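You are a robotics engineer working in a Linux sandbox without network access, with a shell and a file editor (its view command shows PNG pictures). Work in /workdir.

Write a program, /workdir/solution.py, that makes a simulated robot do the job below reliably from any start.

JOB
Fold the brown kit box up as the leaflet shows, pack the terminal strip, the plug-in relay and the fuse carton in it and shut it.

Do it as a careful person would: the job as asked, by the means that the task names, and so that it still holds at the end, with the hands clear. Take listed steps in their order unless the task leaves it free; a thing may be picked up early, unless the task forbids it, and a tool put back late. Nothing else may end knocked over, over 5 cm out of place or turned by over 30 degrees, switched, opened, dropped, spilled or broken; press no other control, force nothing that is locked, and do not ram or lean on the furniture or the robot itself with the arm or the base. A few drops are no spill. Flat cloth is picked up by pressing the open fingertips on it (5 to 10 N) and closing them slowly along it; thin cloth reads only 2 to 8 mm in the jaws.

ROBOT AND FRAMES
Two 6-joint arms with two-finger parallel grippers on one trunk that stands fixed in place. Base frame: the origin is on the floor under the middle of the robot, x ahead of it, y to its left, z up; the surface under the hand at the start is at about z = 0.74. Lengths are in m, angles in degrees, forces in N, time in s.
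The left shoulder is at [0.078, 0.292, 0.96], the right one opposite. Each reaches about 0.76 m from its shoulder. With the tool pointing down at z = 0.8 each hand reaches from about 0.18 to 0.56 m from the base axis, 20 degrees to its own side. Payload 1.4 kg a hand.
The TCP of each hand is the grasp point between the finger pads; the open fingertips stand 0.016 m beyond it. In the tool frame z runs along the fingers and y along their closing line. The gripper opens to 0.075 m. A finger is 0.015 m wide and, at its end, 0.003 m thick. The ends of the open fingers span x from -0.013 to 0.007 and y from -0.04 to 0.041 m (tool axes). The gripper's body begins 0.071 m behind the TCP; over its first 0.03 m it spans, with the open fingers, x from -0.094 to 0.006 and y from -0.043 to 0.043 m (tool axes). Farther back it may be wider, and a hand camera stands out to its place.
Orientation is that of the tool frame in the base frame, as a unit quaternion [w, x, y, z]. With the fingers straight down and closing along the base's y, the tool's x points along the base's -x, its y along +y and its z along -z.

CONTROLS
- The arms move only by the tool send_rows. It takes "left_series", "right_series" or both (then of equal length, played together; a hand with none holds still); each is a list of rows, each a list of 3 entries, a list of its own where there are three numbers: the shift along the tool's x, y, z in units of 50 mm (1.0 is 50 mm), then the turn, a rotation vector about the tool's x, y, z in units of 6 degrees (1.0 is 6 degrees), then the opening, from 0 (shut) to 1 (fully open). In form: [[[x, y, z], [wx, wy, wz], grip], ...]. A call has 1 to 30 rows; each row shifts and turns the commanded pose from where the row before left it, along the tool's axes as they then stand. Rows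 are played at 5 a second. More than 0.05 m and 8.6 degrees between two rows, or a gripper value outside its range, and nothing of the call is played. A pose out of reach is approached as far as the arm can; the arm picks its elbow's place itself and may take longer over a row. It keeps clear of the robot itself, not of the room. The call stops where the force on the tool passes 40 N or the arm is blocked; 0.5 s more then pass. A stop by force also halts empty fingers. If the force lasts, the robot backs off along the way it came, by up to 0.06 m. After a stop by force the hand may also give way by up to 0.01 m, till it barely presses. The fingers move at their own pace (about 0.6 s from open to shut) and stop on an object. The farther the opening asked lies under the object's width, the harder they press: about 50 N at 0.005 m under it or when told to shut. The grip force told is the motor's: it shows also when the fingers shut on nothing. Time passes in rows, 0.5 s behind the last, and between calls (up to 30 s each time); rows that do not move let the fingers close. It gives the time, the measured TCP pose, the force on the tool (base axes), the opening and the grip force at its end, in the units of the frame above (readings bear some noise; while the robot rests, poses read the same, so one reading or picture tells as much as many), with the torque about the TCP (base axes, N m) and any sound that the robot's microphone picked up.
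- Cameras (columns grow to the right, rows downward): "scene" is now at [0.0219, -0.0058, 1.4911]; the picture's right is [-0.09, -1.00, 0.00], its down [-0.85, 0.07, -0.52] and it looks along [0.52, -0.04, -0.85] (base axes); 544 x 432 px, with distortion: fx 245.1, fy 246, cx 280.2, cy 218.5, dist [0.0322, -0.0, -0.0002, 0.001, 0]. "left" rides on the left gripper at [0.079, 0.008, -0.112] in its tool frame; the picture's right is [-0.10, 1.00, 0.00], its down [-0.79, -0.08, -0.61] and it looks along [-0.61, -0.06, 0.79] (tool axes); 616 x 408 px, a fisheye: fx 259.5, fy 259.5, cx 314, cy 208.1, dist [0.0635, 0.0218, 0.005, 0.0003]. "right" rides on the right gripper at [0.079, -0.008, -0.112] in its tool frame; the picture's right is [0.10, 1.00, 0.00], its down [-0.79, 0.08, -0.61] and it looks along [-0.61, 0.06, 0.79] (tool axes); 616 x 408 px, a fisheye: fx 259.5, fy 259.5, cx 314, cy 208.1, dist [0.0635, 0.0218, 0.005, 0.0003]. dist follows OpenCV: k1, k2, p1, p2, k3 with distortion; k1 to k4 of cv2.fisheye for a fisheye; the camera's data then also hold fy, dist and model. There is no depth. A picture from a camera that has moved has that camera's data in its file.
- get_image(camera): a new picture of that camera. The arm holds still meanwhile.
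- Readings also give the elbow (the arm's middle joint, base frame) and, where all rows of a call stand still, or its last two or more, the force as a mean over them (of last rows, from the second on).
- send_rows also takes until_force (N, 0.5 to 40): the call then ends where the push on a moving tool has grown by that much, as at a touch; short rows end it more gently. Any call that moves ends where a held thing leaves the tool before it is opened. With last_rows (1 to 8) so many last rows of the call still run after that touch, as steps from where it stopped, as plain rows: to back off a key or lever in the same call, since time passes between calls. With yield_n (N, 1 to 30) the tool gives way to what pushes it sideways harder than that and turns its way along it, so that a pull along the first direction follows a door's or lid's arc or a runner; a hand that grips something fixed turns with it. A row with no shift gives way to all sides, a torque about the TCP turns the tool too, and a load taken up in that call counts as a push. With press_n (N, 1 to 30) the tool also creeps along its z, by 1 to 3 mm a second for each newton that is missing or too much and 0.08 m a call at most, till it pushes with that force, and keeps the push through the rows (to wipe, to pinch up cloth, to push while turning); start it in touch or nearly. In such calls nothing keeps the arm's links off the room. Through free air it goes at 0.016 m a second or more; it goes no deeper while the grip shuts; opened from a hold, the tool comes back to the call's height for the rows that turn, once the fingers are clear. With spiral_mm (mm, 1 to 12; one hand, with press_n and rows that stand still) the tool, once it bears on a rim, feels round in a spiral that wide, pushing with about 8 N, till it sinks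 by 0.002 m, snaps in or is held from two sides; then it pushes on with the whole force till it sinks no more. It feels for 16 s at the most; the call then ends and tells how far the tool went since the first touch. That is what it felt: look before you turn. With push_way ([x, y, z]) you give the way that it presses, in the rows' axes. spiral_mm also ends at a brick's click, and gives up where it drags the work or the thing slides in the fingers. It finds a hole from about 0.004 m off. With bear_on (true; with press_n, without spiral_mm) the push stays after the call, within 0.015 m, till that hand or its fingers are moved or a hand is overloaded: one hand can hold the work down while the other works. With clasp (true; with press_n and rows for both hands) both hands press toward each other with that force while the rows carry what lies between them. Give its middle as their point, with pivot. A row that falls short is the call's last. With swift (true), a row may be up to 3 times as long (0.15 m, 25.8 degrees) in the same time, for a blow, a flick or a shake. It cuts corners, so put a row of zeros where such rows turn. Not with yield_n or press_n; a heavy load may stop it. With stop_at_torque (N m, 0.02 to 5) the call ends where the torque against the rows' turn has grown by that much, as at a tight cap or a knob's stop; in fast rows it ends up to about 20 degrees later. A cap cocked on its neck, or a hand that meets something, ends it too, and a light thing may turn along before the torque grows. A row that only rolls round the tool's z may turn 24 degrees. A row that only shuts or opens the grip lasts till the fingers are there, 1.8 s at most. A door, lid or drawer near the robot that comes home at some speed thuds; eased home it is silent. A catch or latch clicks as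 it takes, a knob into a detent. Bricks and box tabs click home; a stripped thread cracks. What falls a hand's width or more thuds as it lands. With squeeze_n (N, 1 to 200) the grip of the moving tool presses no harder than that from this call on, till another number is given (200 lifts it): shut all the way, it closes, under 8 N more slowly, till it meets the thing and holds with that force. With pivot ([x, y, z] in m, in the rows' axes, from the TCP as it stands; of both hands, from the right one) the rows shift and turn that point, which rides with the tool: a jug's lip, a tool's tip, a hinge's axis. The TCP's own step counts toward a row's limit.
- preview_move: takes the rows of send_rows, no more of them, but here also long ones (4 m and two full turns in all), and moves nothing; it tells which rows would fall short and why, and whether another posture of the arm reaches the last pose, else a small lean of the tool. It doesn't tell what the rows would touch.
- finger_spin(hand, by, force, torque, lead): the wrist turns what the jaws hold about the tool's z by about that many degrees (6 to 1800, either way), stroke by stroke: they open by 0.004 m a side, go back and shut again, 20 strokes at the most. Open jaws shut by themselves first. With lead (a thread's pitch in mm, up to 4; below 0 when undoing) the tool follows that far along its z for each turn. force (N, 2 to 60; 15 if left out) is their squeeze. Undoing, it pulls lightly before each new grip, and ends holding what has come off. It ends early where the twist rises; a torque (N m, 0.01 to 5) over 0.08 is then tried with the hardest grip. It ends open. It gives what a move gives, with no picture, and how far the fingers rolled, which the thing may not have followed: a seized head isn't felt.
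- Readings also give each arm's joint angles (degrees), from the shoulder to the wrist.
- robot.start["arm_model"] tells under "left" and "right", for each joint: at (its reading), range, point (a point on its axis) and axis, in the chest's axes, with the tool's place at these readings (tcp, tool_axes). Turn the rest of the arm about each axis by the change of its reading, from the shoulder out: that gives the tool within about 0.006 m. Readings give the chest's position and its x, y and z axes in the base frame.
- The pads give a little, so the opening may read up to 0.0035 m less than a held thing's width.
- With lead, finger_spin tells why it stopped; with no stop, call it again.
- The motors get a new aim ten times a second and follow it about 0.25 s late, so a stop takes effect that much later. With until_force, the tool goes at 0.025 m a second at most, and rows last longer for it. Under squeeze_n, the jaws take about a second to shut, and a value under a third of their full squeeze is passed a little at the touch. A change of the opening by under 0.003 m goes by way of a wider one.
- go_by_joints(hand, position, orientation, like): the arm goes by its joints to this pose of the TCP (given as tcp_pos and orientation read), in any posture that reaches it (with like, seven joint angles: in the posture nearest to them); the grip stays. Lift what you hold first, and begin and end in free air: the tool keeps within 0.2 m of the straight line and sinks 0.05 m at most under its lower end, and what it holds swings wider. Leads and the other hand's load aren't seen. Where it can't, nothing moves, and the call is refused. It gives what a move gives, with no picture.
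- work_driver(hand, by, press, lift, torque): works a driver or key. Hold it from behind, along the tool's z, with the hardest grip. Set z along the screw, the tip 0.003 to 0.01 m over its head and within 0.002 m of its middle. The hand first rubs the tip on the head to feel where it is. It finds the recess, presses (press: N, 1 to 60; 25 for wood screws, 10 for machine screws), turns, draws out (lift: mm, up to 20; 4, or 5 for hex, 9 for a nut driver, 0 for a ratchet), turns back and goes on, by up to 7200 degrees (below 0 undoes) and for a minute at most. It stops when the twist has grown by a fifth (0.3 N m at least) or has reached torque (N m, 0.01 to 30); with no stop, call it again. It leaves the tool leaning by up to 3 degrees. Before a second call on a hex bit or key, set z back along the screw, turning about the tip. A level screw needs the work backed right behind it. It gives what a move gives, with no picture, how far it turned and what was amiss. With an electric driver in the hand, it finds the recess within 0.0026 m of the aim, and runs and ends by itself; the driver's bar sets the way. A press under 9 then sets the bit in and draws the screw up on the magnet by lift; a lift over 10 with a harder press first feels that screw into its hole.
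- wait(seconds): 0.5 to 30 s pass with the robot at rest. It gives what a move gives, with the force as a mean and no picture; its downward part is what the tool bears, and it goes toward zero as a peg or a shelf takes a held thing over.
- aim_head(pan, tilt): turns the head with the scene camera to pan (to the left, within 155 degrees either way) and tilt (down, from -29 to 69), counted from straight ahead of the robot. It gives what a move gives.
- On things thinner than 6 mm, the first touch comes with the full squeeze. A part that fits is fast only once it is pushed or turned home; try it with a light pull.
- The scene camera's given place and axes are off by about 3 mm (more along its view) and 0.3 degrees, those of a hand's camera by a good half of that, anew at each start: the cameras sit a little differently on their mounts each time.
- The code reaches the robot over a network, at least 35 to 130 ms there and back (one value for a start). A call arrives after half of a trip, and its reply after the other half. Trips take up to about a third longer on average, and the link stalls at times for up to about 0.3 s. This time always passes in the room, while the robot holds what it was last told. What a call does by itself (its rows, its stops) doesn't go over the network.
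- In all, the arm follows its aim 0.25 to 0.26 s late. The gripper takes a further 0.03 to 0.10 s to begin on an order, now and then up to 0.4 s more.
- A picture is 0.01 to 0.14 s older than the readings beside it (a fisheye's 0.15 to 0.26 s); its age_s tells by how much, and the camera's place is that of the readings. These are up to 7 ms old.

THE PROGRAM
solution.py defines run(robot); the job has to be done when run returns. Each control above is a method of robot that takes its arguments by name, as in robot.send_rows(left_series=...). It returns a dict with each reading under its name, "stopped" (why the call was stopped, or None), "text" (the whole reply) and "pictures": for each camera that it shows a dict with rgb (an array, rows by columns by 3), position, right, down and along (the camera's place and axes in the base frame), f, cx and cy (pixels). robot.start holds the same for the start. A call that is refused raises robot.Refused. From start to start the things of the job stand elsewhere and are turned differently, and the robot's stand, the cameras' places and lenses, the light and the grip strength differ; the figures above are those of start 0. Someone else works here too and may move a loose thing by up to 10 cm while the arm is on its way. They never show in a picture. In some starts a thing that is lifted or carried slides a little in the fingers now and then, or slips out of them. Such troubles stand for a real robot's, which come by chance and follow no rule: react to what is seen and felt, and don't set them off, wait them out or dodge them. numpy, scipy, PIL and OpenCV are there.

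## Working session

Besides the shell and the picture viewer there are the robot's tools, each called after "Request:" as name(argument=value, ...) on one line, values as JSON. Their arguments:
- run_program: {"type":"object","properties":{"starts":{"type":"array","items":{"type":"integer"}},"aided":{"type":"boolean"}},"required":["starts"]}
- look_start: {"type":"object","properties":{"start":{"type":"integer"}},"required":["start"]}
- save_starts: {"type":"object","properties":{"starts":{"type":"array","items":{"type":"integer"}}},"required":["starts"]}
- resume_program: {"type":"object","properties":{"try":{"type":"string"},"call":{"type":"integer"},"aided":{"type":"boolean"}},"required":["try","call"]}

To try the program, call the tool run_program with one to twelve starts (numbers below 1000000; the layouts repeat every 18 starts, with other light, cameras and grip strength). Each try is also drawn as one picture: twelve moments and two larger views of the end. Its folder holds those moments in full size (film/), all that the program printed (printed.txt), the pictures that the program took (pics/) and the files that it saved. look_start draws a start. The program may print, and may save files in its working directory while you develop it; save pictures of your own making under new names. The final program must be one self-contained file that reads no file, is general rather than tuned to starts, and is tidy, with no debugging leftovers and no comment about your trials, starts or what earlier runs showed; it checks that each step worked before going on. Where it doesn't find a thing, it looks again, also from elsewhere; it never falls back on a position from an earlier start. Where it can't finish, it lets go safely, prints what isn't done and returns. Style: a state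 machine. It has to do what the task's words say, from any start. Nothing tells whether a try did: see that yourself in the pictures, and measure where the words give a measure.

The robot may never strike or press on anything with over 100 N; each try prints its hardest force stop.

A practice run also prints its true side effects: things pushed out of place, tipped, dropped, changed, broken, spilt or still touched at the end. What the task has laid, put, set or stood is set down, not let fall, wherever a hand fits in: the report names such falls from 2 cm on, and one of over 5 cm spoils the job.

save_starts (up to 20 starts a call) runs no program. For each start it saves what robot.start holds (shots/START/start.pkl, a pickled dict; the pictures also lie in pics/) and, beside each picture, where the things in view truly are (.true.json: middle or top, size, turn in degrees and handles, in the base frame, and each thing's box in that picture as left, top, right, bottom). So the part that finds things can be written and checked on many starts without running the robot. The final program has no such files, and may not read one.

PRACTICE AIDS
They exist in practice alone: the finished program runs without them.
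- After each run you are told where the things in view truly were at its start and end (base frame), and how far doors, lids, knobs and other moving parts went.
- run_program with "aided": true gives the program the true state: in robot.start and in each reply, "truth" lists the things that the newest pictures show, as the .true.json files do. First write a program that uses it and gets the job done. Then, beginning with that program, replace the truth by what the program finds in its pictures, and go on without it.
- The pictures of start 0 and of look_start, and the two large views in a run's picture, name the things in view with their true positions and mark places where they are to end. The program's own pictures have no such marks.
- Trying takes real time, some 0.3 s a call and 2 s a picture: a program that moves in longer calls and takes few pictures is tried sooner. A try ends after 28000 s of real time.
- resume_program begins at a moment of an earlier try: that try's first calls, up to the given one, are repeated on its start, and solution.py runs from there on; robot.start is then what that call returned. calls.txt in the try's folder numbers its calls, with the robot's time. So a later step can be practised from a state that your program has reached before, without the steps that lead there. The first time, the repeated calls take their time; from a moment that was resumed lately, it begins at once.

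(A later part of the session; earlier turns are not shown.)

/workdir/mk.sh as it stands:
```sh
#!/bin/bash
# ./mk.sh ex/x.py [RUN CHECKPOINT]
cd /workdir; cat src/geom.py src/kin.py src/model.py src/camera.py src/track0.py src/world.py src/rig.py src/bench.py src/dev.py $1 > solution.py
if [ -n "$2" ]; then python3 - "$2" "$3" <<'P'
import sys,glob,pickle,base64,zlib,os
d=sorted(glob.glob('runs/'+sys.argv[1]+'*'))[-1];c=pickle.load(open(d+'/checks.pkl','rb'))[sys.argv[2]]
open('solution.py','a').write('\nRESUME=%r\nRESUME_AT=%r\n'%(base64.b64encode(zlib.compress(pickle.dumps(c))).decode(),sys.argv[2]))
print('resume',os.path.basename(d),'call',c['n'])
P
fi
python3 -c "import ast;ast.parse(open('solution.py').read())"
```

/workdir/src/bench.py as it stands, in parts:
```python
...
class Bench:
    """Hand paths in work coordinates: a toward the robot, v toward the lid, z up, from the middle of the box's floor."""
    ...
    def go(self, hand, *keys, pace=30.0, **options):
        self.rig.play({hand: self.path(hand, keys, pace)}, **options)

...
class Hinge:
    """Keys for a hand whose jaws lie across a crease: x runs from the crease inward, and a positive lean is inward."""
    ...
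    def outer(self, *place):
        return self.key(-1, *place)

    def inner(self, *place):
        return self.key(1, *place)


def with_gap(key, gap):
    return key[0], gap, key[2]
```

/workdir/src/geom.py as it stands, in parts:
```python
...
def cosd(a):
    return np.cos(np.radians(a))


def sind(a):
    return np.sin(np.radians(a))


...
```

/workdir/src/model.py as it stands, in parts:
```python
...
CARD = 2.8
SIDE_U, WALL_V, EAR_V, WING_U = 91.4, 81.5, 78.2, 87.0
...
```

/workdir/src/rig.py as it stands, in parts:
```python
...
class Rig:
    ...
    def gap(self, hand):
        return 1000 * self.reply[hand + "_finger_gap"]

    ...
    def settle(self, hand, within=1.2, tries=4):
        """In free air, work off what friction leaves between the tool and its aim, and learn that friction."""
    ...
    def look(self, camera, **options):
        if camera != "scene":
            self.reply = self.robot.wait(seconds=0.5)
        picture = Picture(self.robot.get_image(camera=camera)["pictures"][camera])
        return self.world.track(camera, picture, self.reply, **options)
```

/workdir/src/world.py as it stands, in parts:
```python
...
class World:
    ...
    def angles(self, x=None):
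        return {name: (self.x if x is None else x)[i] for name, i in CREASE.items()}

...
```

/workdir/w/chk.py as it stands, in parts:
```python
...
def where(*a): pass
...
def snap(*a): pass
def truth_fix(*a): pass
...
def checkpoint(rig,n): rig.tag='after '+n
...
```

```bash
cd /workdir; cat src/geom.py src/kin.py src/camera.py src/track0.py src/world.py
```

```text
import cv2
import numpy as np
from scipy.ndimage import gaussian_filter, map_coordinates
from scipy.spatial.transform import Rotation

# All lengths are in mm and all angles in degrees, unless a name says otherwise.

# ---------------------------------------------------------------- geometry

X, Y, Z = np.eye(3)


def unit(v):
    v = np.asarray(v, float)
    return v / (np.linalg.norm(v, axis=-1, keepdims=True) + 1e-12)


def turn(axis, angle):
    """Rotation matrix for a turn about an axis."""
    x, y, z = unit(axis)
    k = np.array([[0, -z, y], [z, 0, -x], [-y, x, 0]])
    a = np.radians(angle)
    return np.eye(3) + np.sin(a) * k + (1 - np.cos(a)) * k @ k


def from_rotvec(v):
    return turn(v, np.linalg.norm(v))


def rotvec(R):
    return Rotation.from_matrix(R).as_rotvec(degrees=True)


def frame(R=np.eye(3), p=(0, 0, 0)):
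    T = np.eye(4)
    T[:3, :3], T[:3, 3] = R, p
    return T


def inverse(T):
    return frame(T[:3, :3].T, -T[:3, :3].T @ T[:3, 3])


def about(point, axis, angle):
    """Rigid turn about the line through a point."""
    R = turn(axis, angle)
    return frame(R, point - R @ point)


def apply(T, points):
    return np.asarray(points, float) @ T[:3, :3].T + T[:3, 3]


def shifted(T, d):
    return frame(T[:3, :3], T[:3, 3] + d)


def blend(A, B, s):
    R = A[:3, :3] @ from_rotvec(s * rotvec(A[:3, :3].T @ B[:3, :3]))
    return frame(R, (1 - s) * A[:3, 3] + s * B[:3, 3])


def cosd(a):
    return np.cos(np.radians(a))


def sind(a):
    return np.sin(np.radians(a))


def wrap(a, period=360):
    return (a + period / 2) % period - period / 2


def read_pose(reply, hand):
    w, x, y, z = reply[hand + "_orientation"]
    return frame(Rotation.from_quat([x, y, z, w]).as_matrix(), 1000 * np.array(reply[hand + "_tcp_pos"]))


# ---------------------------------------------------------------- the arm's kinematics

JOINTS = [0, 1, 3, 4, 5, 6]
FINGER_REACH = 16.0
FULL_GAP = 75.0


class Chain:
    """Forward and inverse kinematics of one arm, from the robot's own description."""

    def __init__(self, start, hand):
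        model = start["arm_model"][hand]
        chest = 1000 * np.array(start["chest position"])
        self.side = 1 if hand == "left" else -1
        self.at = np.array(model["at"])[JOINTS]
        self.limits = np.array(model["range"])[JOINTS]
        self.points = 1000 * np.array(model["point"])[JOINTS] + chest
        self.axes = unit(np.array(model["axis"])[JOINTS])
        u, _, vt = np.linalg.svd(np.array(model["tool_axes"]).T)
        self.tool = frame(u @ vt, 1000 * np.array(model["tcp"]) + chest)
        points, _, tool = self.links([0, 0, 90, 0, 90, 0])
        self.column = np.array([*points[0][:2], points[1][2]])
        self.shoulder_offset = points[1][0] - points[0][0]
        self.upper = points[2][2] - points[1][2]
        fore = points[3] - points[2]
        self.fore, self.fore_bend = np.hypot(fore[0], fore[2]), np.degrees(np.arctan2(fore[2], fore[0]))
        self.wrist_offset = points[4][0] - points[3][0]
        self.wrist = apply(inverse(tool), [points[4][0], points[5][1], points[5][2]])

    def links(self, q):
        """Joint points, joint axes and the tool's pose at joint angles q."""
        T, points, axes = np.eye(4), [], []
        for point, axis, angle in zip(self.points, self.axes, q - self.at):
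            points.append(apply(T, point))
            axes.append(T[:3, :3] @ axis)
            T = T @ about(point, axis, angle)
        return np.array(points), np.array(axes), T @ self.tool

    def solve(self, T):
        """Joint angles for a tool pose, and the least room (degrees) that they leave to any limit."""
        w = apply(T, self.wrist) - self.column
        yaw = np.degrees(np.arctan2(w[1], w[0]))
        R = turn(Z, -yaw) @ T[:3, :3]
        swing = np.degrees(np.arcsin(np.clip(R[1, 2], -1, 1)))
        pitch = np.degrees(np.arctan2(-R[2, 2], R[0, 2]))
        rest = turn(Z, -swing) @ turn(Y, -pitch) @ R
        roll = np.degrees(np.arctan2(rest[2, 1], rest[1, 1]))
        out = np.hypot(w[0], w[1]) - self.shoulder_offset - self.wrist_offset * cosd(pitch)
        up = w[2] + self.wrist_offset * sind(pitch)
        c = (out ** 2 + up ** 2 - self.upper ** 2 - self.fore ** 2) / (2 * self.upper * self.fore)
        bend = np.degrees(np.arccos(np.clip(c, -1, 1)))
        lean = np.degrees(np.arctan2(out, up) - np.arctan2(self.fore * sind(bend), self.upper + self.fore * cosd(bend)))
        elbow = bend + self.fore_bend
        q = np.array([-self.side * yaw, lean, elbow, pitch - lean - elbow + 90, 90 + self.side * swing, -self.side * roll])
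        room = min((q - self.limits[:, 0]).min(), (self.limits[:, 1] - q).min(), bend - 10 - 200 * max(c - 1, 0))
        return q, room

    def jacobian(self, q):
        """Tool shift (mm) and turn (degrees) for one degree of each joint."""
        points, axes, T = self.links(q)
        return np.vstack([np.radians(np.cross(axes, T[:3, 3] - points)).T, axes.T])


# ---------------------------------------------------------------- pictures

class Picture:
    """One picture with its lens and its camera's reported pose."""

    def __init__(self, data):
        self.rgb = np.asarray(data["rgb"], float)
        self.fisheye = data["model"] == "fisheye"
        self.focal = np.array([data["f"], data["fy"]])
        self.centre = np.array([data["cx"], data["cy"]])
        self.dist = np.array(data["dist"], float)
        u, _, vt = np.linalg.svd(np.stack([data["right"], data["down"], data["along"]], 1))
        self.pose = frame(u @ vt, 1000 * np.array(data["position"]))
        self.smooth = gaussian_filter(self.rgb, (0.7, 0.7, 0))
        self.usable = np.zeros(self.rgb.shape[:2], np.uint8)
        self.usable[3:-3, 3:-3] = 1
        if self.fisheye:
            rows, cols = np.indices(self.usable.shape)
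            self.usable[np.hypot(cols - self.centre[0], rows - self.centre[1]) > 1.14 * self.focal[0]] = 0

    def pixels(self, points):
        """Pixels of points given in the camera's frame."""
        k, xy = self.dist, points[..., :2]
        if self.fisheye:
            r = np.linalg.norm(xy, axis=-1, keepdims=True) + 1e-9
            t = np.minimum(np.arctan2(r, points[..., 2:]), 1.6)
            return self.centre + self.focal * xy / r * t * np.polyval([k[3], k[2], k[1], k[0], 1], t * t)
        xy = xy / np.maximum(points[..., 2:], 1.0)
        r2 = np.sum(xy * xy, -1, keepdims=True)
        skew = 2 * xy * (xy @ k[[3, 2]])[..., None] + r2 * k[[3, 2]]
        return self.centre + self.focal * (xy * np.polyval([k[4], k[1], k[0], 1], r2) + skew)

    def rays(self, pixels):
        """Unit rays, in the camera's frame, through pixels."""
        K = np.array([[self.focal[0], 0, self.centre[0]], [0, self.focal[1], self.centre[1]], [0, 0, 1]])
        undistort = cv2.fisheye.undistortPoints if self.fisheye else cv2.undistortPoints
        xy = undistort(np.array(pixels, float).reshape(-1, 1, 2), K, self.dist)[:, 0]
        return unit(np.c_[xy, np.ones(len(xy))])

    def sample(self, pixels):
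        where = [pixels[..., 1], pixels[..., 0]]
        return np.stack([map_coordinates(self.smooth[..., c], where, order=1, mode="nearest") for c in range(3)], -1)

    def sees(self, pixels):
        return map_coordinates(self.usable, [pixels[..., 1], pixels[..., 0]], order=0) > 0


# ---------------------------------------------------------------- edge tracking

def box_points(x, y, z):
    return np.array([(a, b, c) for a in x for b in y for c in z], float)


def hand_parts(gap):
    """Convex parts of a hand in the tool frame."""
    # Cross-sections of a finger: z, x of its back edge, thickness there and at its front edge.
    rings = [(16, -7, 3, 3), (-10, -29, 5, 9), (-32, -53, 6, 17), (-52, -92, 8, 27), (-64, -92, 8, 27)]
    parts = [box_points((-94, 6), (-46, 46), (-84, -64)), box_points((-90, -14), (-30, 30), (-200, -84))]
    for sign in (1, -1):
        corners = np.array([[(x, sign * (gap / 2 + y), z) for x, y in ((x0, 0), (x0, t0), (6, 0), (6, t1))] for z, x0, t0, t1 in rings])
        parts += [corners[i:i + 2].reshape(-1, 3) for i in range(len(rings) - 1)]
    return parts


CAMERA_PARTS = [box_points((66, 104), (-24, 24), (-136, -98)), box_points((-14, 70), (-14, 14), (-120, -106))]


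def blot(picture, eye, parts, margin):
    """Mark the pixels covered by convex parts as unusable."""
    for part in parts:
        a, b = np.triu_indices(len(part), 1)
        points = apply(inverse(eye), np.concatenate([part[a] + s * (part[b] - part[a]) for s in (0, 0.33, 0.67, 1)]))
        points = points[points[:, 2] > 0.2 * np.linalg.norm(points, axis=1)]
        if len(points) > 2:
            hull = cv2.convexHull(np.round(picture.pixels(points)).astype(np.int32))
            cv2.fillConvexPoly(picture.usable, hull, 0)
            cv2.polylines(picture.usable, [hull], True, 0, 2 * margin)


def visible_edges(picture, eye, angles):
    """The model's edge points that a camera at `eye` (box frame) should see."""
    frames = panel_frames(angles)
    F = np.array([frames[name] for name in PANELS])[EDGE_PANEL]
    R, normal = F[:, :3, :3], F[:, :3, 2]
    low = np.einsum("nij,nj->ni", R, EDGE_PLACE) + F[:, :3, 3]
    along = np.einsum("nij,nj->ni", R, EDGE_ALONG)
    outward = np.cross(along, normal)
    ray = unit(low - eye[:3, 3])
    facing = -np.sign(np.sum(ray * normal, 1))
    lit_rim = (np.sum(ray * outward, 1) < 0) & (outward[:, 2] > 0.3)
    height = CARD * ((facing > 0) ^ lit_rim)
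    points = low + height[:, None] * normal
    across = unit(np.cross(along, ray))
    across *= np.sign(np.sum(across * outward, 1))[:, None]
    pixel = np.linalg.norm(points - eye[:3, 3], axis=1, keepdims=True) / picture.focal[0]
    own, own_depth, own_face = cast(frames, eye[:3, 3], points - 1.5 * pixel * across)
    other, other_depth, other_face = cast(frames, eye[:3, 3], points + 1.5 * pixel * across)
    far, _, _ = cast(frames, eye[:3, 3], points + 3.0 * pixel * across)
    clear = (own == EDGE_PANEL) & (abs(np.sum(ray * normal, 1)) > 0.1)
    outline = clear & (other < 0) & (far < 0)
    normals = np.array([frames[name][:3, 2] for name in PANELS])
    shade = abs(normals[other][:, 2] * other_face - normal[:, 2] * facing)
    inner = clear & (other >= 0) & (other == far) & (shade > 0.4) & (other_depth > 0.97)
    k = np.flatnonzero(outline | inner)
    return dict(k=k, points=points[k], along=along[k], across=across[k], outline=outline[k], frames=frames,
                darker=np.sign(normal[k, 2] * facing[k] - normals[other[k]][:, 2] * other_face[k]))


def find_edges(picture, eye, edges, reach):
    """Search across each model edge for the picture's edge: pixel normals, offsets and strengths."""
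    back = inverse(eye)
    at = picture.pixels(apply(back, edges["points"]))
    t = unit(picture.pixels(apply(back, edges["points"] + edges["along"])) - at)
    n = np.c_[t[:, 1], -t[:, 0]]
    n *= np.sign(np.sum(n * (picture.pixels(apply(back, edges["points"] + edges["across"])) - at), 1))[:, None]
    s = np.arange(-reach - 1.5, reach + 1.6, 0.5)
    line = at[:, None] + s[None, :, None] * n[:, None]
    colour = picture.sample(line)
    red, brown = colour[..., 0], colour[..., 0] - colour[..., 2]
    value = np.where(edges["outline"][:, None], 0.4 * red + brown, edges["darker"][:, None] * red)
    drop = value[:, :-4] - value[:, 4:]
    seen = picture.sees(line)
    drop[~(seen[:, :-4] & seen[:, 4:])] = 0
    s = s[2:-2]
    best = 1 + np.argmax((drop * np.exp(-0.5 * (s / reach) ** 2))[:, 1:-1], 1)
    rows = np.arange(len(best))
    a, b, c = drop[rows, best - 1], drop[rows, best], drop[rows, best + 1]
    offset = s[best] + 0.5 * np.clip(0.5 * (a - c) / np.minimum(a - 2 * b + c, -1e-6), -1, 1)
    return n, offset, b, picture.sees(at)


# ---------------------------------------------------------------- what is known of the box, the arms and the cameras

TABLE_Z = 740.0
HANDS = ("left", "right")
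BOX, HEAD = slice(0, 3), slice(3, 9)
OFFSET = {"left": slice(9, 15), "right": slice(15, 21)}
PLAY = {"left": slice(21, 27), "right": slice(27, 33)}
MOUNT = {"left": slice(33, 36), "right": slice(36, 39)}
CREASE = {name: 39 + i for i, name in enumerate(CREASES)}
PLAY_SPREAD = np.array([0.25, 0.2, 0.3, 0.35, 0.3, 0.3])


class World:
    """A Kalman filter over the box's place, its crease angles and the errors of the arms and cameras."""

    def __init__(self, start):
        self.chains = {hand: Chain(start, hand) for hand in HANDS}
        self.mounts = {hand: inverse(read_pose(start, hand)) @ Picture(start["pictures"][hand]).pose for hand in HANDS}
        self.x = np.zeros(39 + len(CREASES))
        spread = np.full(len(self.x), 0.05)
        spread[HEAD] = [0.3, 0.3, 0.3, 4, 4, 5]
        for hand in HANDS:
            spread[OFFSET[hand]] = [0.8, 1.0, 1.5, 2.5, 2.5, 2.5]
            spread[PLAY[hand]] = PLAY_SPREAD
            spread[MOUNT[hand]] = [1.0, 1.0, 0.5]
        self.cov = np.diag(spread ** 2)

    def reset(self, index, value, spread):
        self.x[index] = value
        self.cov[index, :] = self.cov[:, index] = 0
        k = np.arange(len(self.x))[index]
        self.cov[k, k] = np.square(spread)

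    def loosen(self, shift, yaw):
        """Allow for the box having moved."""
        self.cov[BOX, BOX] += np.diag(np.square([shift, shift, yaw]))

    def expect(self, name, angle, spread=0.05):
        self.reset(CREASE[name], angle, spread)

    def angles(self, x=None):
        return {name: (self.x if x is None else x)[i] for name, i in CREASE.items()}

    def box(self, x=None):
        a, b, yaw = (self.x if x is None else x)[BOX]
        return frame(turn(Z, yaw), (a, b, TABLE_Z))

    def error(self, hand, q, x=None):
        """The rigid map from the pose that is read at joint angles q to the true pose."""
        x = self.x if x is None else x
        chain = self.chains[hand]
        return chain.links(q + x[OFFSET[hand]] + x[PLAY[hand]])[2] @ inverse(chain.links(q)[2])

    def tool(self, hand, reply, x=None):
        return self.error(hand, np.array(reply[hand + "_joint angles"])[JOINTS], x) @ read_pose(reply, hand)

    def eye(self, camera, picture, reply, x=None):
        """A camera's true pose in the base frame."""
        x = self.x if x is None else x
        if camera == "scene":
            return picture.pose @ frame(from_rotvec(x[HEAD][:3]), x[HEAD][3:])
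        q = np.array(reply[camera + "_joint angles"])[JOINTS]
        return self.error(camera, q, x) @ shifted(picture.pose, read_pose(reply, camera)[:3, :3] @ x[MOUNT[camera]])

    def hide_arms(self, camera, picture, reply):
        eye = self.eye(camera, picture, reply)
        for hand in HANDS:
            parts = hand_parts(1000 * reply[hand + "_finger_gap"])
            if hand == camera:
                blot(picture, self.mounts[hand], parts, 4)
                continue
            tool = self.tool(hand, reply)
            joints = self.chains[hand].links(np.array(reply[hand + "_joint angles"])[JOINTS])[0]
            cube = box_points(*[(-38, 38)] * 3)
            parts = [apply(tool, part) for part in parts + CAMERA_PARTS]
            parts += [np.vstack([a + cube, b + cube]) for a, b in zip(joints[1:4], joints[2:5])]
            blot(picture, eye, parts, 3)

    def track(self, camera, picture, reply, reaches=(12, 8, 5, 3, 3)):
        """Fit the state to a picture's edges. Gives the share of the model's edges that it found, and their number."""
        if camera != "scene":
            self.reset(PLAY[camera], 0, PLAY_SPREAD)
        self.hide_arms(camera, picture, reply)
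        own = [HEAD] if camera == "scene" else [OFFSET[camera], PLAY[camera], MOUNT[camera]]
        rigid = np.concatenate([np.arange(len(self.x))[s] for s in [BOX] + own])
        prior = np.linalg.inv(self.cov)
        x = self.x.copy()
        for reach in reaches:
            eye = inverse(self.box(x)) @ self.eye(camera, picture, reply, x)
            edges = visible_edges(picture, eye, self.angles(x))
            normals, offsets, strengths, seen = find_edges(picture, eye, edges, reach)
            k = seen & (strengths > 6)
            points, offsets, panel = edges["points"][k], offsets[k], EDGE_PANEL[edges["k"][k]]
            local = apply(inverse(eye), points)
            slope = np.stack([np.sum((picture.pixels(local + 0.1 * a) - picture.pixels(local)) * normals[k], 1) * 10 for a in np.eye(3)], 1)
            J = np.zeros((len(points), len(x)))
            for i in rigid:
                y = x.copy()
                y[i] += 0.01
                moved = apply(inverse(self.eye(camera, picture, reply, y)) @ self.box(y), points)
                J[:, i] = np.sum((moved - local) * slope, 1) * 100
            for name, i in CREASE.items():
                parent, (u, v), axis, _ = PANELS[name]
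                F = edges["frames"][parent]
                motion = np.radians(np.cross(F[:3, :3] @ axis, points - apply(F, [u, v, CARD / 2]))) @ eye[:3, :3]
                J[:, i] = np.sum(motion * slope, 1) * CARRIES[name][panel]
            step = np.zeros(len(x))
            for _ in range(6):
                misses = offsets - J @ step
                weights = 1 / (1 + (4 * misses / reach) ** 2) / (0.5 * reach) ** 2
                information = J.T @ (J * weights[:, None]) + prior
                step = np.linalg.solve(information, J.T @ (weights * offsets) + prior @ (self.x - x))
            x += step
        self.x, self.cov = x, np.linalg.inv(information)
        return np.sum(abs(misses) < 1.2) / max(seen.sum(), 1), int(seen.sum())
```

View /workdir/w/leaf.png

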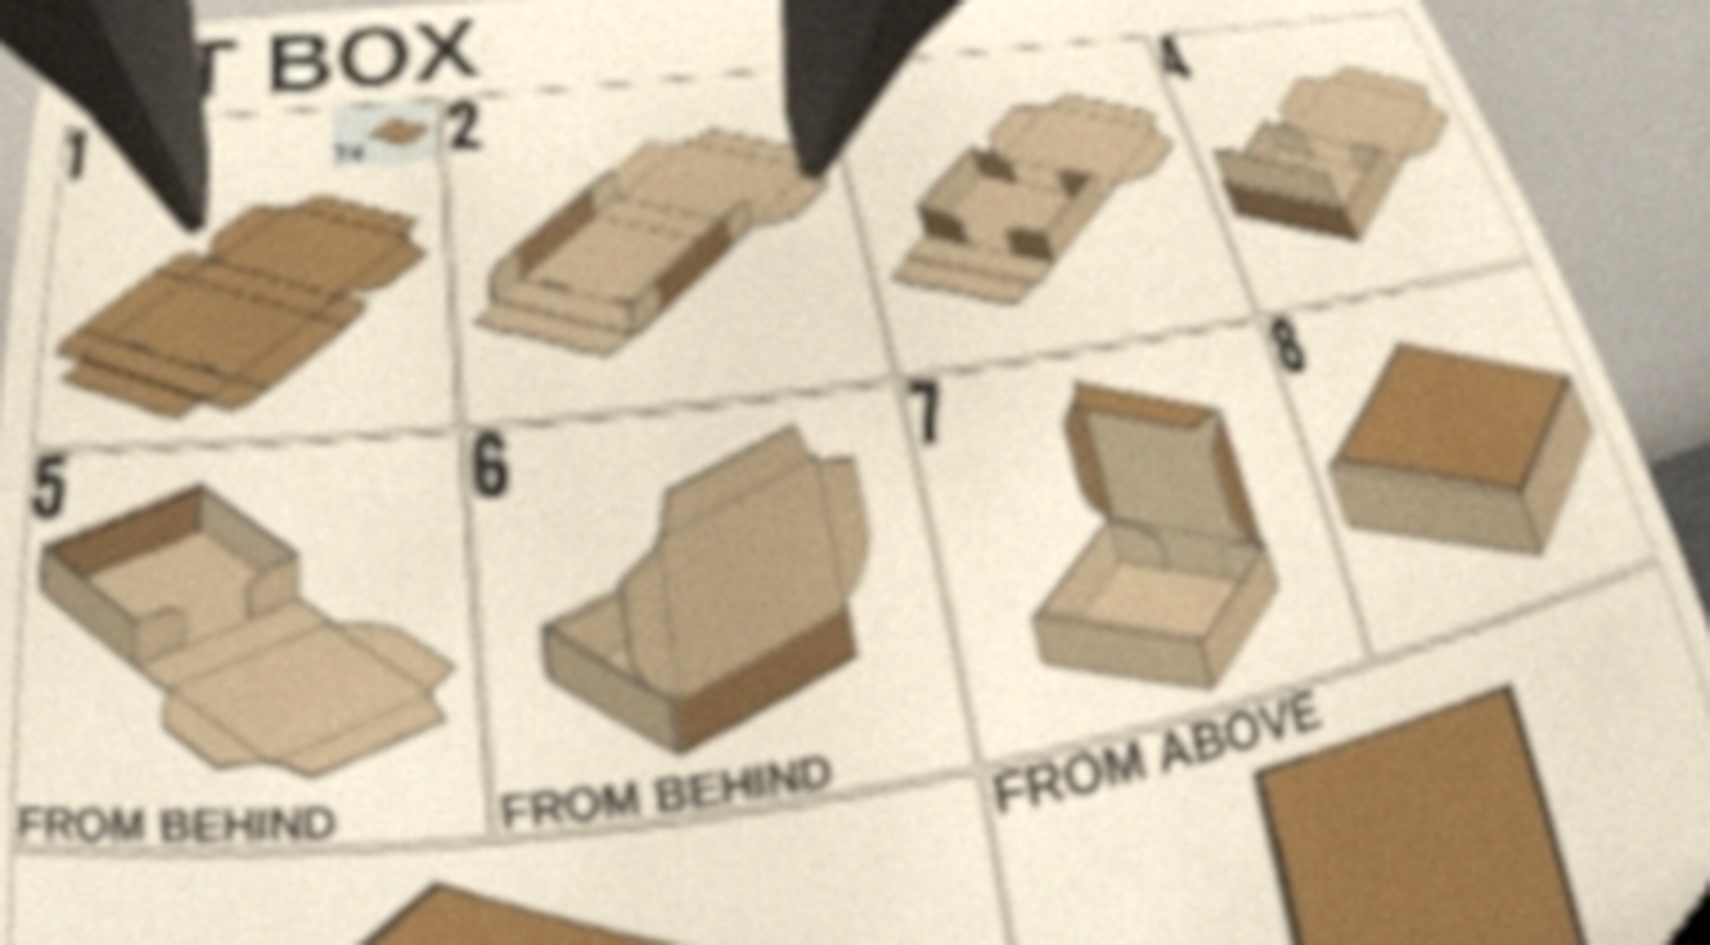

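```bash
cd /workdir; ls runs; cat w/chk.py; cat w/pr.sh; cat w/tools.py; cat ex/e5.py; cat ex/e8.py
```

```text
002_start0
003_start2
004_start1
005_start1
006_start1
007_start1
008_start1
009_start1
010_start1
011_start1
012_start1
013_start1
014_start1
015_start1
016_start1
017_start1
018_start1
019_start1
020_start1
021_start1
022_start1
023_start1
024_start1
025_start1
026_start1
027_start1
028_start1
029_start1
030_start1
031_start1
032_start1
033_start1
# dry run: plays an experiment against a stand-in robot and reports joint room, hand clearance and body clearance
import sys,base64,zlib
exec(open('/workdir/w/tools.py').read())
def body_gap(T):
    P=apply(T,np.array([[-37,0,-62],[90,0,-120],[-44,0,-166.]]));r=np.array([76,28,40])
    return (np.hypot(np.maximum(P[:,0]-150,0),np.maximum(P[:,2]-880,0))-r).min()
class Fake:
    def __init__(s): s.n=0
    def __getattr__(s,n): return lambda **k:{}
class Dry:
    def __init__(s,box):
        s.world=World(S0); s.world.reset(BOX,box,[1,1,1]); s.robot=Fake()
        s.arms={h:Arm(frame(turn(Z,-sg*60)@DOWN,(330,sg*330,900))) for h,sg in zip(HANDS,(1,-1))}; s.worst={}; s.tag=''
    def note(s,k,v,info):
        k=(s.tag,k)
        if k not in s.worst or v<s.worst[k][0]: s.worst[k]=(v,info)
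    def play(s,paths,rest=0,**o):
        for i in range(max(map(len,paths.values()))):
            for h,p in paths.items():
                a=s.arms[h]; a.aim,a.gap,a.load=p[min(i,len(p)-1)]
                ch=s.world.chains[h]; q,r=ch.solve(a.aim); at=apply(inverse(s.world.box())@a.aim,[0,0,16])
                s.note('room '+h[0],min(r,q[2]-35),(np.round(at),np.round(q)));s.note('body '+h[0],body_gap(a.aim),np.round(at))
            if i%2==0: s.note('hands',between(s.arms['left'].aim,round(s.arms['left'].gap/15)*15,s.arms['right'].aim,round(s.arms['right'].gap/15)*15),np.round(at))
    def by_joints(s,h,T): s.arms[h].aim=T; s.arms[h].load=NO_LOAD
    def settle(s,*a,**k): pass
    def look(s,*a,**k): return 1,100
    def gap(s,h): return s.arms[h].gap
    def report(s,all=False):
        for (t,k),(v,i) in s.worst.items():
            if all or v<{'r':8,'b':10,'h':45}[k[0]]: _print('  ',t,k,round(v),i)
def where(*a): pass
def felt(*a): pass
def snap(*a): pass
def truth_fix(*a): pass
def print(*a,**k): pass
class Any(dict):
    def get(s,*a): return 90
def true_state(r): return None,Any()
def checkpoint(rig,n): rig.tag='after '+n
guarded=lambda f:f
if __name__=='__main__':
    exec(open(sys.argv[1]).read())
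    for box in eval(sys.argv[2]) if len(sys.argv)>2 else [(400,50,180)]:
        rig=Dry(box); run(rig,rig.world); _print(box); rig.report(len(sys.argv)>3)
#!/bin/bash
d=$(ls -d /workdir/runs/$1* | sort -V | tail -1); cat $d/log.txt $d/printed.txt | grep -v '^  *\(File "[</]\|[~^]\|got\|_play\|self\|raise\)' | sed 's/np.float64//g'
import sys,pickle,glob,json,time
QUIET=1
exec(''.join(open(f'/workdir/src/{n}.py').read() for n in ['geom','kin','model','camera','track0','world','rig','bench','dev']))
from scipy.spatial import ConvexHull,cKDTree
S0=pickle.load(open('/workdir/shots/1/start.pkl','rb'))
CH={h:Chain(S0,h) for h in HANDS}
def cloud(parts,step=6):
    out=[]
    for P in parts:
        H=ConvexHull(P)
        for a,b,c in P[H.simplices]:
            n=int(max(np.linalg.norm(a-b),np.linalg.norm(a-c))/step)+1
            i,j=np.indices((n+1,n+1));k=i+j<=n
            out.append(a+np.outer(i[k]/n,b-a)+np.outer(j[k]/n,c-a))
    P=np.vstack(out);_,k=np.unique(np.round(P/(step*.6)),axis=0,return_index=True);return np.vstack([P[k]]+list(parts))
_c={}
CAM2=[box_points((72,102),(-20,20),(-134,-102)),box_points((-14,75),(-12,12),(-119,-107))]
def handcloud(gap):
    g=round(gap)
    if g not in _c:
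        parts=hand_parts(g);a=np.linspace(0,2*np.pi,12,endpoint=False)
        parts[1]=np.array([(-44+30*np.cos(t),30*np.sin(t),z) for t in a for z in (-84,-200)])
        _c[g]=cloud(parts+CAM2+[box_points((-94,-66),(-25,25),(-106,-84))])
    return _c[g]
def between(TL,gl,TR,gr):
    return cKDTree(apply(TL,handcloud(gl))).query(apply(TR,handcloud(gr)))[0].min()
def panel_gaps(T,gap,angles,skip=0):
    P0=handcloud(gap);P=apply(T,P0[P0[:,2]<16.5-skip]);F=panel_frames(angles);out={}
    for n in PANELS:
        Q=apply(inverse(F[n]),P);o=np.array(PANELS[n][3],float);a=o;b=np.roll(o,-1,0)
        t=np.clip(np.einsum('pek,ek->pe',Q[:,None,:2]-a,b-a)/np.sum((b-a)**2,1),0,1)
        d=np.linalg.norm(Q[:,None,:2]-a-t[...,None]*(b-a),axis=2).min(1);d[inside(o,Q)]=0
        out[n]=np.hypot(d,np.maximum(abs(Q[:,2]-1.4)-1.4,0)).min()
    return out
def draw(scenes,file='/workdir/w/m.png',views=((90,0),(0,0),(0,90),(35,30)),size=380,scale=1.0,centre=(0,0,70)):
    rows=[]
    for angles,hands,label in scenes:
        F=panel_frames(angles);polys=[]
        for n in PANELS:
            o=np.array(PANELS[n][3],float);polys.append((apply(F[n],np.c_[o,np.full(len(o),1.4)]),(120,175,215)))
        for (T,gap),col in zip(hands,[(200,120,90),(90,160,90)]):
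            for P in hand_parts(gap)+CAM2:
                P=apply(T,P)
                for s in ConvexHull(P).simplices: polys.append((P[s],col))
        row=[]
        for az,el in views:
            d=np.array([cosd(az)*cosd(el),sind(az)*cosd(el),sind(el)]);r=np.array([-sind(az),cosd(az),0]);u=np.cross(d,r)
            im=np.full((size,size,3),255,np.uint8)
            for P,col in sorted(polys,key=lambda t:t[0].mean(0)@d):
                Q=P-centre;uv=(np.c_[size/2+Q@r*scale,size/2-Q@u*scale]*16).astype(np.int32)
                nn=unit(np.cross(P[1]-P[0],P[-1]-P[0]));sh=.6+.4*abs(nn@unit([.3,.5,.8]))
                cv2.fillPoly(im,[uv],[c*sh for c in col],cv2.LINE_AA,4)
                if col[0]==120: cv2.polylines(im,[uv],True,(0,0,100),1,cv2.LINE_AA,4)
            cv2.putText(im,f'{label} {az},{el}',(3,14),0,.45,(0,0,0));row.append(im)
        rows.append(np.hstack(row))
    cv2.imwrite(file,np.vstack(rows))
D=turn(Z,180)@DOWN
I4=np.eye(4)
def fold_pose(hinge,inward,along,x,z,lean,tilt=0,tip=0):
    """hinge point, inward dir, along = direction in which the hand leans by tilt (camera side). lean>0: hand leans inward. tip: offset of the reference fingertip toward inward"""
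    zt=-(np.array(inward)*sind(lean)+Z*cosd(lean)); xt=np.array(along,float)
    zt,xt=zt*cosd(tilt)-xt*sind(tilt),xt*cosd(tilt)+zt*sind(tilt)
    R=np.c_[xt,np.cross(zt,xt),zt]; n=np.array(inward)*cosd(lean)-Z*sind(lean)
    return frame(R,np.array(hinge)+x*np.array(inward)+z*Z-n*tip-R@[0,0,16])
def run(robot):
    rig=begin(robot); w=rig.world; seed_truth(rig)
    rig.by_joints('left',frame(DOWN,(300,400,950))); rig.by_joints('right',frame(DOWN,(300,-350,950)))
    print(rig.look('scene'), w.x[BOX])
    B=w.box(); h='left'
    D=turn(Z,180)@DOWN
    R=turn(Z,-90)@D; sg=np.sign((R@Y)[0])
    RR=turn(Z,90)@D
    rig.move('right',tip_pose(B,(0,120,90),RR)); print(rig.look('right',reaches=(24,16,12,8,5,3,3)),w.x[OFFSET['right']])
    rig.move(h,tip_pose(B,(100,-20,90),R)); print(rig.look(h,reaches=(24,16,12,8,5,3,3)),w.x[OFFSET[h]])
    def P(u,z,roll,gap): return tip_pose(B,(u,0,z),turn(Y,-roll)@R,(0,-sg*gap/2,16))
    G=lambda: rig.reply[h+'_finger_gap']*1000
    checkpoint(rig,'ready')
    for rolls in ((4,10,15,20,30),(10,20,30,40)):
        rig.move(h,P(72,15,-2,75),gap=75); rig.settle(h); seed_truth(rig); w.loosen(1,1); print(rig.look(h)); show(rig,h); B=w.box()
        rig.move(h,P(72,-22,-2,75),pace=5); show(rig,h,'down')
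        g=max(19.4+48*cosd(true_state(rig)[1]['side',1]),10)
        rig.move(h,P(72,-22,-2,g),gap=0,rest=6,squeeze_n=12); show(rig,h,'close')
        for roll in rolls:
            rig.move(h,P(72,-22-roll*.4,roll,G()-2),pace=3); show(rig,h,f'roll {roll} grip {rig.reply[h+"_gripper_force"]}'); snap(rig,h)
            if G()<30: break
        rig.move(h,P(72,15,roll,75),gap=75,rest=2)
        rig.move(h,P(72,15,0,75),pace=10); snap(rig,h,'released')
    rig.move(h,P(72,80,0,75),pace=10); seed_truth(rig); w.loosen(1,1); print(rig.look(h)); B=w.box()
    rig.move('right',tip_pose(B,(-20,105,10),RR),gap=40); rig.move('right',tip_pose(B,(-20,105,-20),RR),pace=6); show(rig,'right')
    checkpoint(rig,'held')
    Rt=lambda a: turn(Y,a)@R
    rig.move(h,tip_pose(B,(160,-40,60),Rt(20)),tip_pose(B,(160,-40,8),Rt(45)),gap=0); rig.settle(h); show(rig,h); snap(rig,h)
    rig.move(h,tip_pose(B,(130,-40,6),Rt(45)),pace=6); show(rig,h); snap(rig,h)
    for a in (45,70,90,110,130,150,170,190):
        p=np.array([91.4+32*cosd(a)+5*sind(a),-40,1.4+32*sind(a)-5*cosd(a)])
        if a>100: p=np.array([91.4+40*cosd(a)+5*sind(a),-40,1.4+40*sind(a)-5*cosd(a)])
        rig.move(h,tip_pose(B,p,Rt(np.interp(a,[45,110,190],[45,0,-10]))),pace=6); show(rig,h,str(a)); snap(rig,h)
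    rig.move(h,tip_pose(B,(110,-40,40),R),tip_pose(B,(130,-40,90),R),pace=8); snap(rig,h,'released'); snap(rig,'scene')
    checkpoint(rig,'folded')
def truth_fix(rig,h):
    snap(rig,h); b,a=true_state(rig); w=rig.world
    for n,v in a.items(): w.expect(n,v)
    if b: w.reset(BOX,[b["centre"][0]*1000,b["centre"][1]*1000,b["yaw"]],[1,1,1])
    rig.look(h)

def stroke(rig,h,name,hinge,inward,along,L,d,leans,tilt=0,N=22,S=15,hold=0):
    w=rig.world
    def P(x,z,lean,g): return w.box()@fold_pose(hinge,inward,along,x,z,lean,tilt,g/2)
    a0=w.angles()[name]; top=L*sind(a0)
    d=min(d,71-L*cosd(a0))
    rig.move(h,P(d,top+25,-2,75),gap=75); truth_fix(rig,h)
    rig.move(h,P(d,top+10,-2,75),P(d,7,-2,75),pace=10); rig.settle(h)
    sg=np.sign((w.box()[:3,:3]@inward)@rig.arms[h].aim[:3,1])
    pin=lambda g,share=1: load_at(-N*Z,(0,sg*g/2*share,16))
    rig.move(h,P(d,0,-2,75),pace=3)
    rig.move(h,P(d,CARD,-2,75),load=pin(75,0),pace=3); show(rig,h,f'down {d:.0f} N{N} S{S} tilt{tilt}')
    g=d+L*cosd(a0)
    rig.move(h,P(d,CARD,-2,g),gap=0,load=pin(g,0.2),rest=4,squeeze_n=S); show(rig,h,'close')
    for lean in leans:
        g=rig.gap(h); rig.move(h,P(d,CARD,lean,g),load=pin(g),pace=4,gap=(d+.6)/(cosd(lean)+sind(lean))-3 if lean>15 else 0); rig.robot.get_image(camera=h)
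        print(f'   lean {lean} gap {rig.gap(h):.1f} grip {rig.reply[h+"_gripper_force"]} F',w.box()[:3,:3].T@rig.reply[h+'_force'],'miss',w.box()[:3,:3].T@rig.miss(h),'angle',true_state(rig)[1].get(name))
        if true_state(rig)[1].get(name)<lean: break
    if hold: rig.robot.wait(seconds=hold); snap(rig,h,'held')
    g=rig.gap(h)
    rig.play({h:[(P(d,CARD,lean+(8-lean)*s,g+(75-g)*s),g+(75-g)*s,pin(g+(75-g)*s)) for s in np.linspace(0,1,7)[1:]]})
    rig.move(h,P(d,CARD,0,75),load=NO_LOAD); rig.move(h,P(d-5,65,0,75),pace=15); truth_fix(rig,h)

def drag(rig,h,goal,N,at=(0,-20,0)):
    w=rig.world
    Q=lambda B,z: B@fold_pose(at,-X,-Y,0,z,0,0)
    B=w.box(); rig.move(h,Q(B,70),Q(B,8),gap=75); rig.settle(h); rig.move(h,Q(B,0),pace=3); rig.move(h,Q(B,CARD),load=load_at(-N*Z)); show(rig,h,'pressed')
    way=unit(goal[:3,3]-B[:3,3])
    rig.move(h,Q(goal,CARD),load=load_at(-N*Z+.4*N*way),pace=6); show(rig,h,'dragged'); rig.move(h,load=NO_LOAD); rig.move(h,Q(goal,70)); truth_fix(rig,h)

def run(robot):
    rig=begin(robot); w=rig.world; h='left'
    drag(rig,h,frame(turn(Z,178),(400,72,740)),6)
    drag(rig,h,frame(turn(Z,195),(380,72,740)),6)
    drag(rig,h,frame(turn(Z,180),(365,85,740)),3)
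    checkpoint(rig,'dragged')
    for i in range(5):
        a=w.angles()['side',-1]
        k=dict(leans=(5,12,20),S=14,N=24) if a<6 else dict(leans=(12,24,35),S=7,N=22) if a<28 else dict(leans=(10,20,25,25),S=8,N=22,hold=10 if a<60 else 30)
        stroke(rig,h,('side',-1),(-91.4,-50,0),X,-Y,48,35,**k); checkpoint(rig,f't{i}')
```

```bash
cd /workdir; cat >> ex/lib1.py <<'E'
def bite(H,L,a,lean,e,down=2,under=0):
    b_=min(a-lean,90)
    x=-L*cosd(a)-1.4*sind(a)-e*sind(lean); z=1.4+L*sind(a)-1.4*cosd(a)-e*cosd(lean)
    return H.outer(x,z-1,lean,max(0,min(75,e*cosd(b_)/sind(b_)+CARD/sind(b_))-under),0,-down)
def clamp(b,h,H,L,name,top,hold=0,l0=-5,S=45,watch=()):
    rig=b.rig; a0=b.world.angles()[name]; ez=L*sind(a0); e=min(ez/cosd(l0),0.55*L); x0=-L*cosd(a0)-1.4*sind(a0)-e*sind(l0); z0=max(ez-e*cosd(l0)-1,0)
    g0=min(75,e/np.tan(np.radians(a0-l0))+CARD/sind(a0-l0)+16)
    b.go(h,H.outer(x0-7,ez+22,l0,g0)); rig.settle(h); rig.look(h)
    b.go(h,H.outer(x0-7,z0+4,l0,g0),pace=8); rig.settle(h)
    if z0<1: b.go(h,H.outer(x0-6,0,l0,g0,0,-3),pace=3)
    b.go(h,H.outer(x0,z0,l0,g0-14,0,-3*(z0<1)),pace=4,squeeze_n=S); where(b,h,f'bite e {e:.1f}')
    keys=[]
    for a in list(np.arange(a0+5,top,8))+[top]:
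        keys.append(bite(H,L,a,max(l0,a-90),e,2,5))
        if any(a-8<t<=a for t in watch): b.go(h,*keys,pace=7); keys=[]; where(b,h,f'a {a:.0f} grip {rig.reply[h+"_gripper_force"]}'); snap(rig,h)
    if keys: b.go(h,*keys,pace=7)
    if hold: rig.robot.wait(seconds=hold)
    where(b,h,'top'); snap(rig,h)
    back=0.58*top
    b.go(h,*[bite(H,L,a,max(l0,a-90),e,1,5) for a in np.linspace(top,back,5)[1:]],pace=9)
    x1=-L*cosd(back)-8
    b.go(h,H.outer(x1,L*sind(back)-e,l0,45),H.outer(x1,L+25,l0,45),pace=15); truth_fix(rig,h)
E
cat > ex/e12.py <<'E'
@guarded
def run(rig,w):
    b=Bench(rig); h,o=b.fore,b.aft
    s=-1
    name=('side',s*b.near); H=Hinge(b,(s*SIDE_U,-45),-s*A,-V,12,.25)
    clamp(b,h,H,48,name,85,0,watch=(20,35,55,75)); checkpoint(rig,'c1')
    if w.angles()[name]>15: clamp(b,h,H,48,name,135,20,watch=(70,100)); checkpoint(rig,'c2')
E
cat ex/lib1.py ex/e12.py > ex/cur.py; ./mk.sh ex/cur.py 033 prised-1
```

```text
resume 033_start1 call 48
```

Request:
resume_program(try="033_start1", call=48, aided=true)

```text
start 1: the program ran to its end; ended at 76 s after 26 calls; force stops 0; side effects: none; picture: runs/034_start1/film.png
truly, at the start (base frame, m): brown kit box middle [0.376, 0.073, 0.741], turned -179.0 degrees; terminal strip middle [0.473, 0.29, 0.75], turned 171.0 degrees; brown kit box inside top [0.376, 0.071, 0.743], turned -179.0 degrees; plug-in relay middle [0.428, 0.355, 0.75], turned -50.0 degrees; fuse carton middle [0.4, -0.413, 0.75], turned -79.0 degrees; brown kit box right back ear middle [0.263, -0.035, 0.741], turned to 0.0 degrees (shut 90.0, open 0.0); brown kit box right lid wing middle [0.275, -0.139, 0.741], turned to 0.0 degrees (shut 90.0, open 0.0); brown kit box back wall middle [0.378, -0.033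, 0.741], turned to -0.0 degrees (shut 90.0, open 0.0); brown kit box lid middle [0.38, -0.134, 0.741], turned to 0.0 degrees (shut 90.0, open 0.0); brown kit box right side middle [0.26, 0.07, 0.741], turned to 0.0 degrees (shut 90.0, open 0.0); brown kit box lid flap middle [0.382, -0.23, 0.741], turned to 0.0 degrees (shut 90.0, open 0.0); brown kit box left lid wing middle [0.486, -0.134, 0.741], turned to 0.0 degrees (shut 90.0, open 0.0); brown kit box left back ear middle [0.493, -0.03, 0.741], turned to 0.0 degrees (shut 90.0, open 0.0); brown kit box right front ear middle [0.258, 0.178, 0.741], turned to -0.0 degrees (shut 90.0, open 0.0); brown kit box left side middle [0.491, 0.075, 0.741], turned to 0.0 degrees (shut 90.0, open 0.0); brown kit box front wall middle [0.373, 0.178, 0.741], turned to -0.0 degrees (shut 90.0, open 0.0)
truly, at the end (base frame, m): brown kit box middle [0.387, 0.051, 0.742], turned 179.0 degrees; terminal strip middle [0.473, 0.29, 0.75], turned 171.0 degrees; brown kit box inside top [0.387, 0.05, 0.743], turned 179.0 degrees; fuse carton middle [0.4, -0.413, 0.75], turned -79.0 degrees; brown kit box left side middle [0.503, 0.05, 0.744], turned to 7.1 degrees (shut 90.0, open 0.0); brown kit box left front ear middle [0.503, 0.158, 0.745], turned to 0.2 degrees (shut 90.0, open 0.0); brown kit box back wall middle [0.386, -0.054, 0.742], turned to -0.0 degrees (shut 90.0, open 0.0); brown kit box lid middle [0.385, -0.155, 0.741], turned to 0.0 degrees (shut 90.0, open 0.0); brown kit box front wall middle [0.388, 0.157, 0.742], turned to 0.3 degrees (shut 90.0, open 0.0); brown kit box left back ear middle [0.501, -0.055, 0.744], turned to 0.0 degrees (shut 90.0, open 0.0); brown kit box left lid wing middle [0.49, -0.159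, 0.742], turned to 0.1 degrees (shut 90.0, open 0.0); brown kit box wall top middle [0.388, 0.185, 0.742], turned to 0.1 degrees (shut 90.0, open 0.0); leaflet middle [0.673, 0.026, 0.873], turned -86.0 degrees; brown kit box right lid wing middle [0.28, -0.157, 0.742], turned to 0.2 degrees (shut 90.0, open 0.0); brown kit box right back ear middle [0.271, -0.053, 0.742], turned to 0.1 degrees (shut 90.0, open 0.0); brown kit box inner wall middle [0.389, 0.212, 0.742], turned to -0.0 degrees (shut 90.0, open 0.0)
truly, parts that move: brown kit box right back ear turns from 90 (shut) to 0 (open) degrees: 0 at the start, 0 to 0.1 on the way, 0.1 at the end; brown kit box right lid wing turns from 90 (shut) to 0 (open) degrees: 0 at the start, 0 to 0.2 on the way, 0.2 at the end; brown kit box back wall turns from 90 (shut) to 0 (open) degrees: -0 at the start, -0 to -0 on the way, -0 at the end; brown kit box lid turns from 90 (shut) to 0 (open) degrees: 0 at the start, 0 to 0 on the way, 0 at the end; brown kit box right side turns from 90 (shut) to 0 (open) degrees: 0 at the start, 0 to 0 on the way, 0 at the end; brown kit box lid flap turns from 90 (shut) to 0 (open) degrees: 0 at the start, 0 to 0.1 on the way, 0.1 at the end; brown kit box left lid wing turns from 90 (shut) to 0 (open) degrees: 0 at the start, 0 to 0.1 on the way, 0.1 at the end; brown kit box left back ear turns from 90 (shut) to 0 (open) degrees: 0 at the start, 0 to 0 on the way, 0 at the end
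```

```bash
cd /workdir; w/pr.sh
```

```text
#59 bite e 7.4 left tip [-139.2  -44.9    2.2] off [-0.8  0.1  0.9] gap 44.2 q [ 24  67  49  61  75 -65]
#60 a 22 grip 0.1 left tip [-134.2  -45.5    6.9] off [ 1.6 -0.5 -4. ] gap 15.7 q [ 24  71  41  66  75 -65]
#61  left truth ([0.392, 0.052, 0.741], 179.0, 0) {'s-': 4.4}
#62 a 38 grip 0.0 left tip [-126.4  -44.7   14.4] off [ 3.1  0.3 -8.3] gap 6.7 q [ 24  71  39  69  75 -65]
#63  left truth ([0.387, 0.051, 0.742], 179.0, 0) {'s-': 7.1}
#64 a 62 grip 0.1 left tip [-110.8  -46.8   25.8] off [  3.9  -1.8 -10.2] gap 2.5 q [ 24  66  47  67  75 -65]
#65  left truth ([0.387, 0.051, 0.742], 179.0, 0) {'s-': 7.1}
#66 a 78 grip 39.2 left tip [-98.  -45.9  31.8] off [ 4.3 -0.9 -9.2] gap 0.0 q [ 25  61  55  63  75 -64]
#67  left truth ([0.387, 0.051, 0.742], 179.0, 0) {'s-': 7.1}
#68 top left tip [-92.4 -46.4  32.8] off [ 4.  -1.4 -9.2] gap 0.0 q [ 25  60  58  62  75 -64]
#69  left truth ([0.387, 0.051, 0.742], 179.0, 0) {'s-': 7.1}
#72  left truth ([0.387, 0.051, 0.742], 179.0, 0) {'s-': 7.1}
== checkpoint c1 at call 74
```

```bash
cd /workdir; cat >> ex/lib1.py <<'E'
def lever(b,h,H,L,name,leans,S=10,N=20,hold=0,dmax=35):
    rig=b.rig; a0=b.world.angles()[name]; top=L*sind(a0); d=min(dmax,70-L*cosd(a0))
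    b.go(h,H.inner(d,top+25,-4,75)); rig.settle(h); rig.look(h)
    b.go(h,H.inner(d,9,-4,75),pace=8); rig.settle(h)
    b.go(h,H.inner(d,2,-4,75),H.inner(d,CARD,-4.5,75,0,-N),pace=3); where(b,h,'down')
    rig.arms[h].gap=0; g=d+L*cosd(a0); e=top+2
    b.go(h,with_gap(H.inner(d,CARD,-3,g,0,-N),0),rest=3,squeeze_n=S); where(b,h,'squeezed')
    for lean in leans:
        g=d*cosd(lean)+np.sqrt(max(L*L-(e+d*sind(lean))**2,0))
        b.go(h,with_gap(H.inner(d,CARD,lean,g,0,-N),0),pace=4); where(b,h,f'lean {lean} g {g:.0f}'); snap(rig,h)
    if hold: rig.robot.wait(seconds=hold); snap(rig,h)
    rig.arms[h].gap=rig.gap(h)
    b.go(h,H.inner(d,CARD,lean*.5,75,0,-N),H.inner(d,CARD,0,75),H.inner(d-3,60,-4,75),pace=12); truth_fix(rig,h)
E
cat > ex/e12.py <<'E'
@guarded
def run(rig,w):
    b=Bench(rig); h,o=b.fore,b.aft
    s=-1
    name=('side',s*b.near); H=Hinge(b,(s*SIDE_U,-45),-s*A,-V,12,.25)
    lever(b,h,H,48,name,(15,28,38,45),hold=3); checkpoint(rig,'c1')
    if w.angles()[name]>15: clamp(b,h,H,48,name,135,20,watch=(55,80,100)); checkpoint(rig,'c2')
E
cat ex/lib1.py ex/e12.py > ex/cur.py; ./mk.sh ex/cur.py 033 prised-1
```

```text
resume 033_start1 call 48
```

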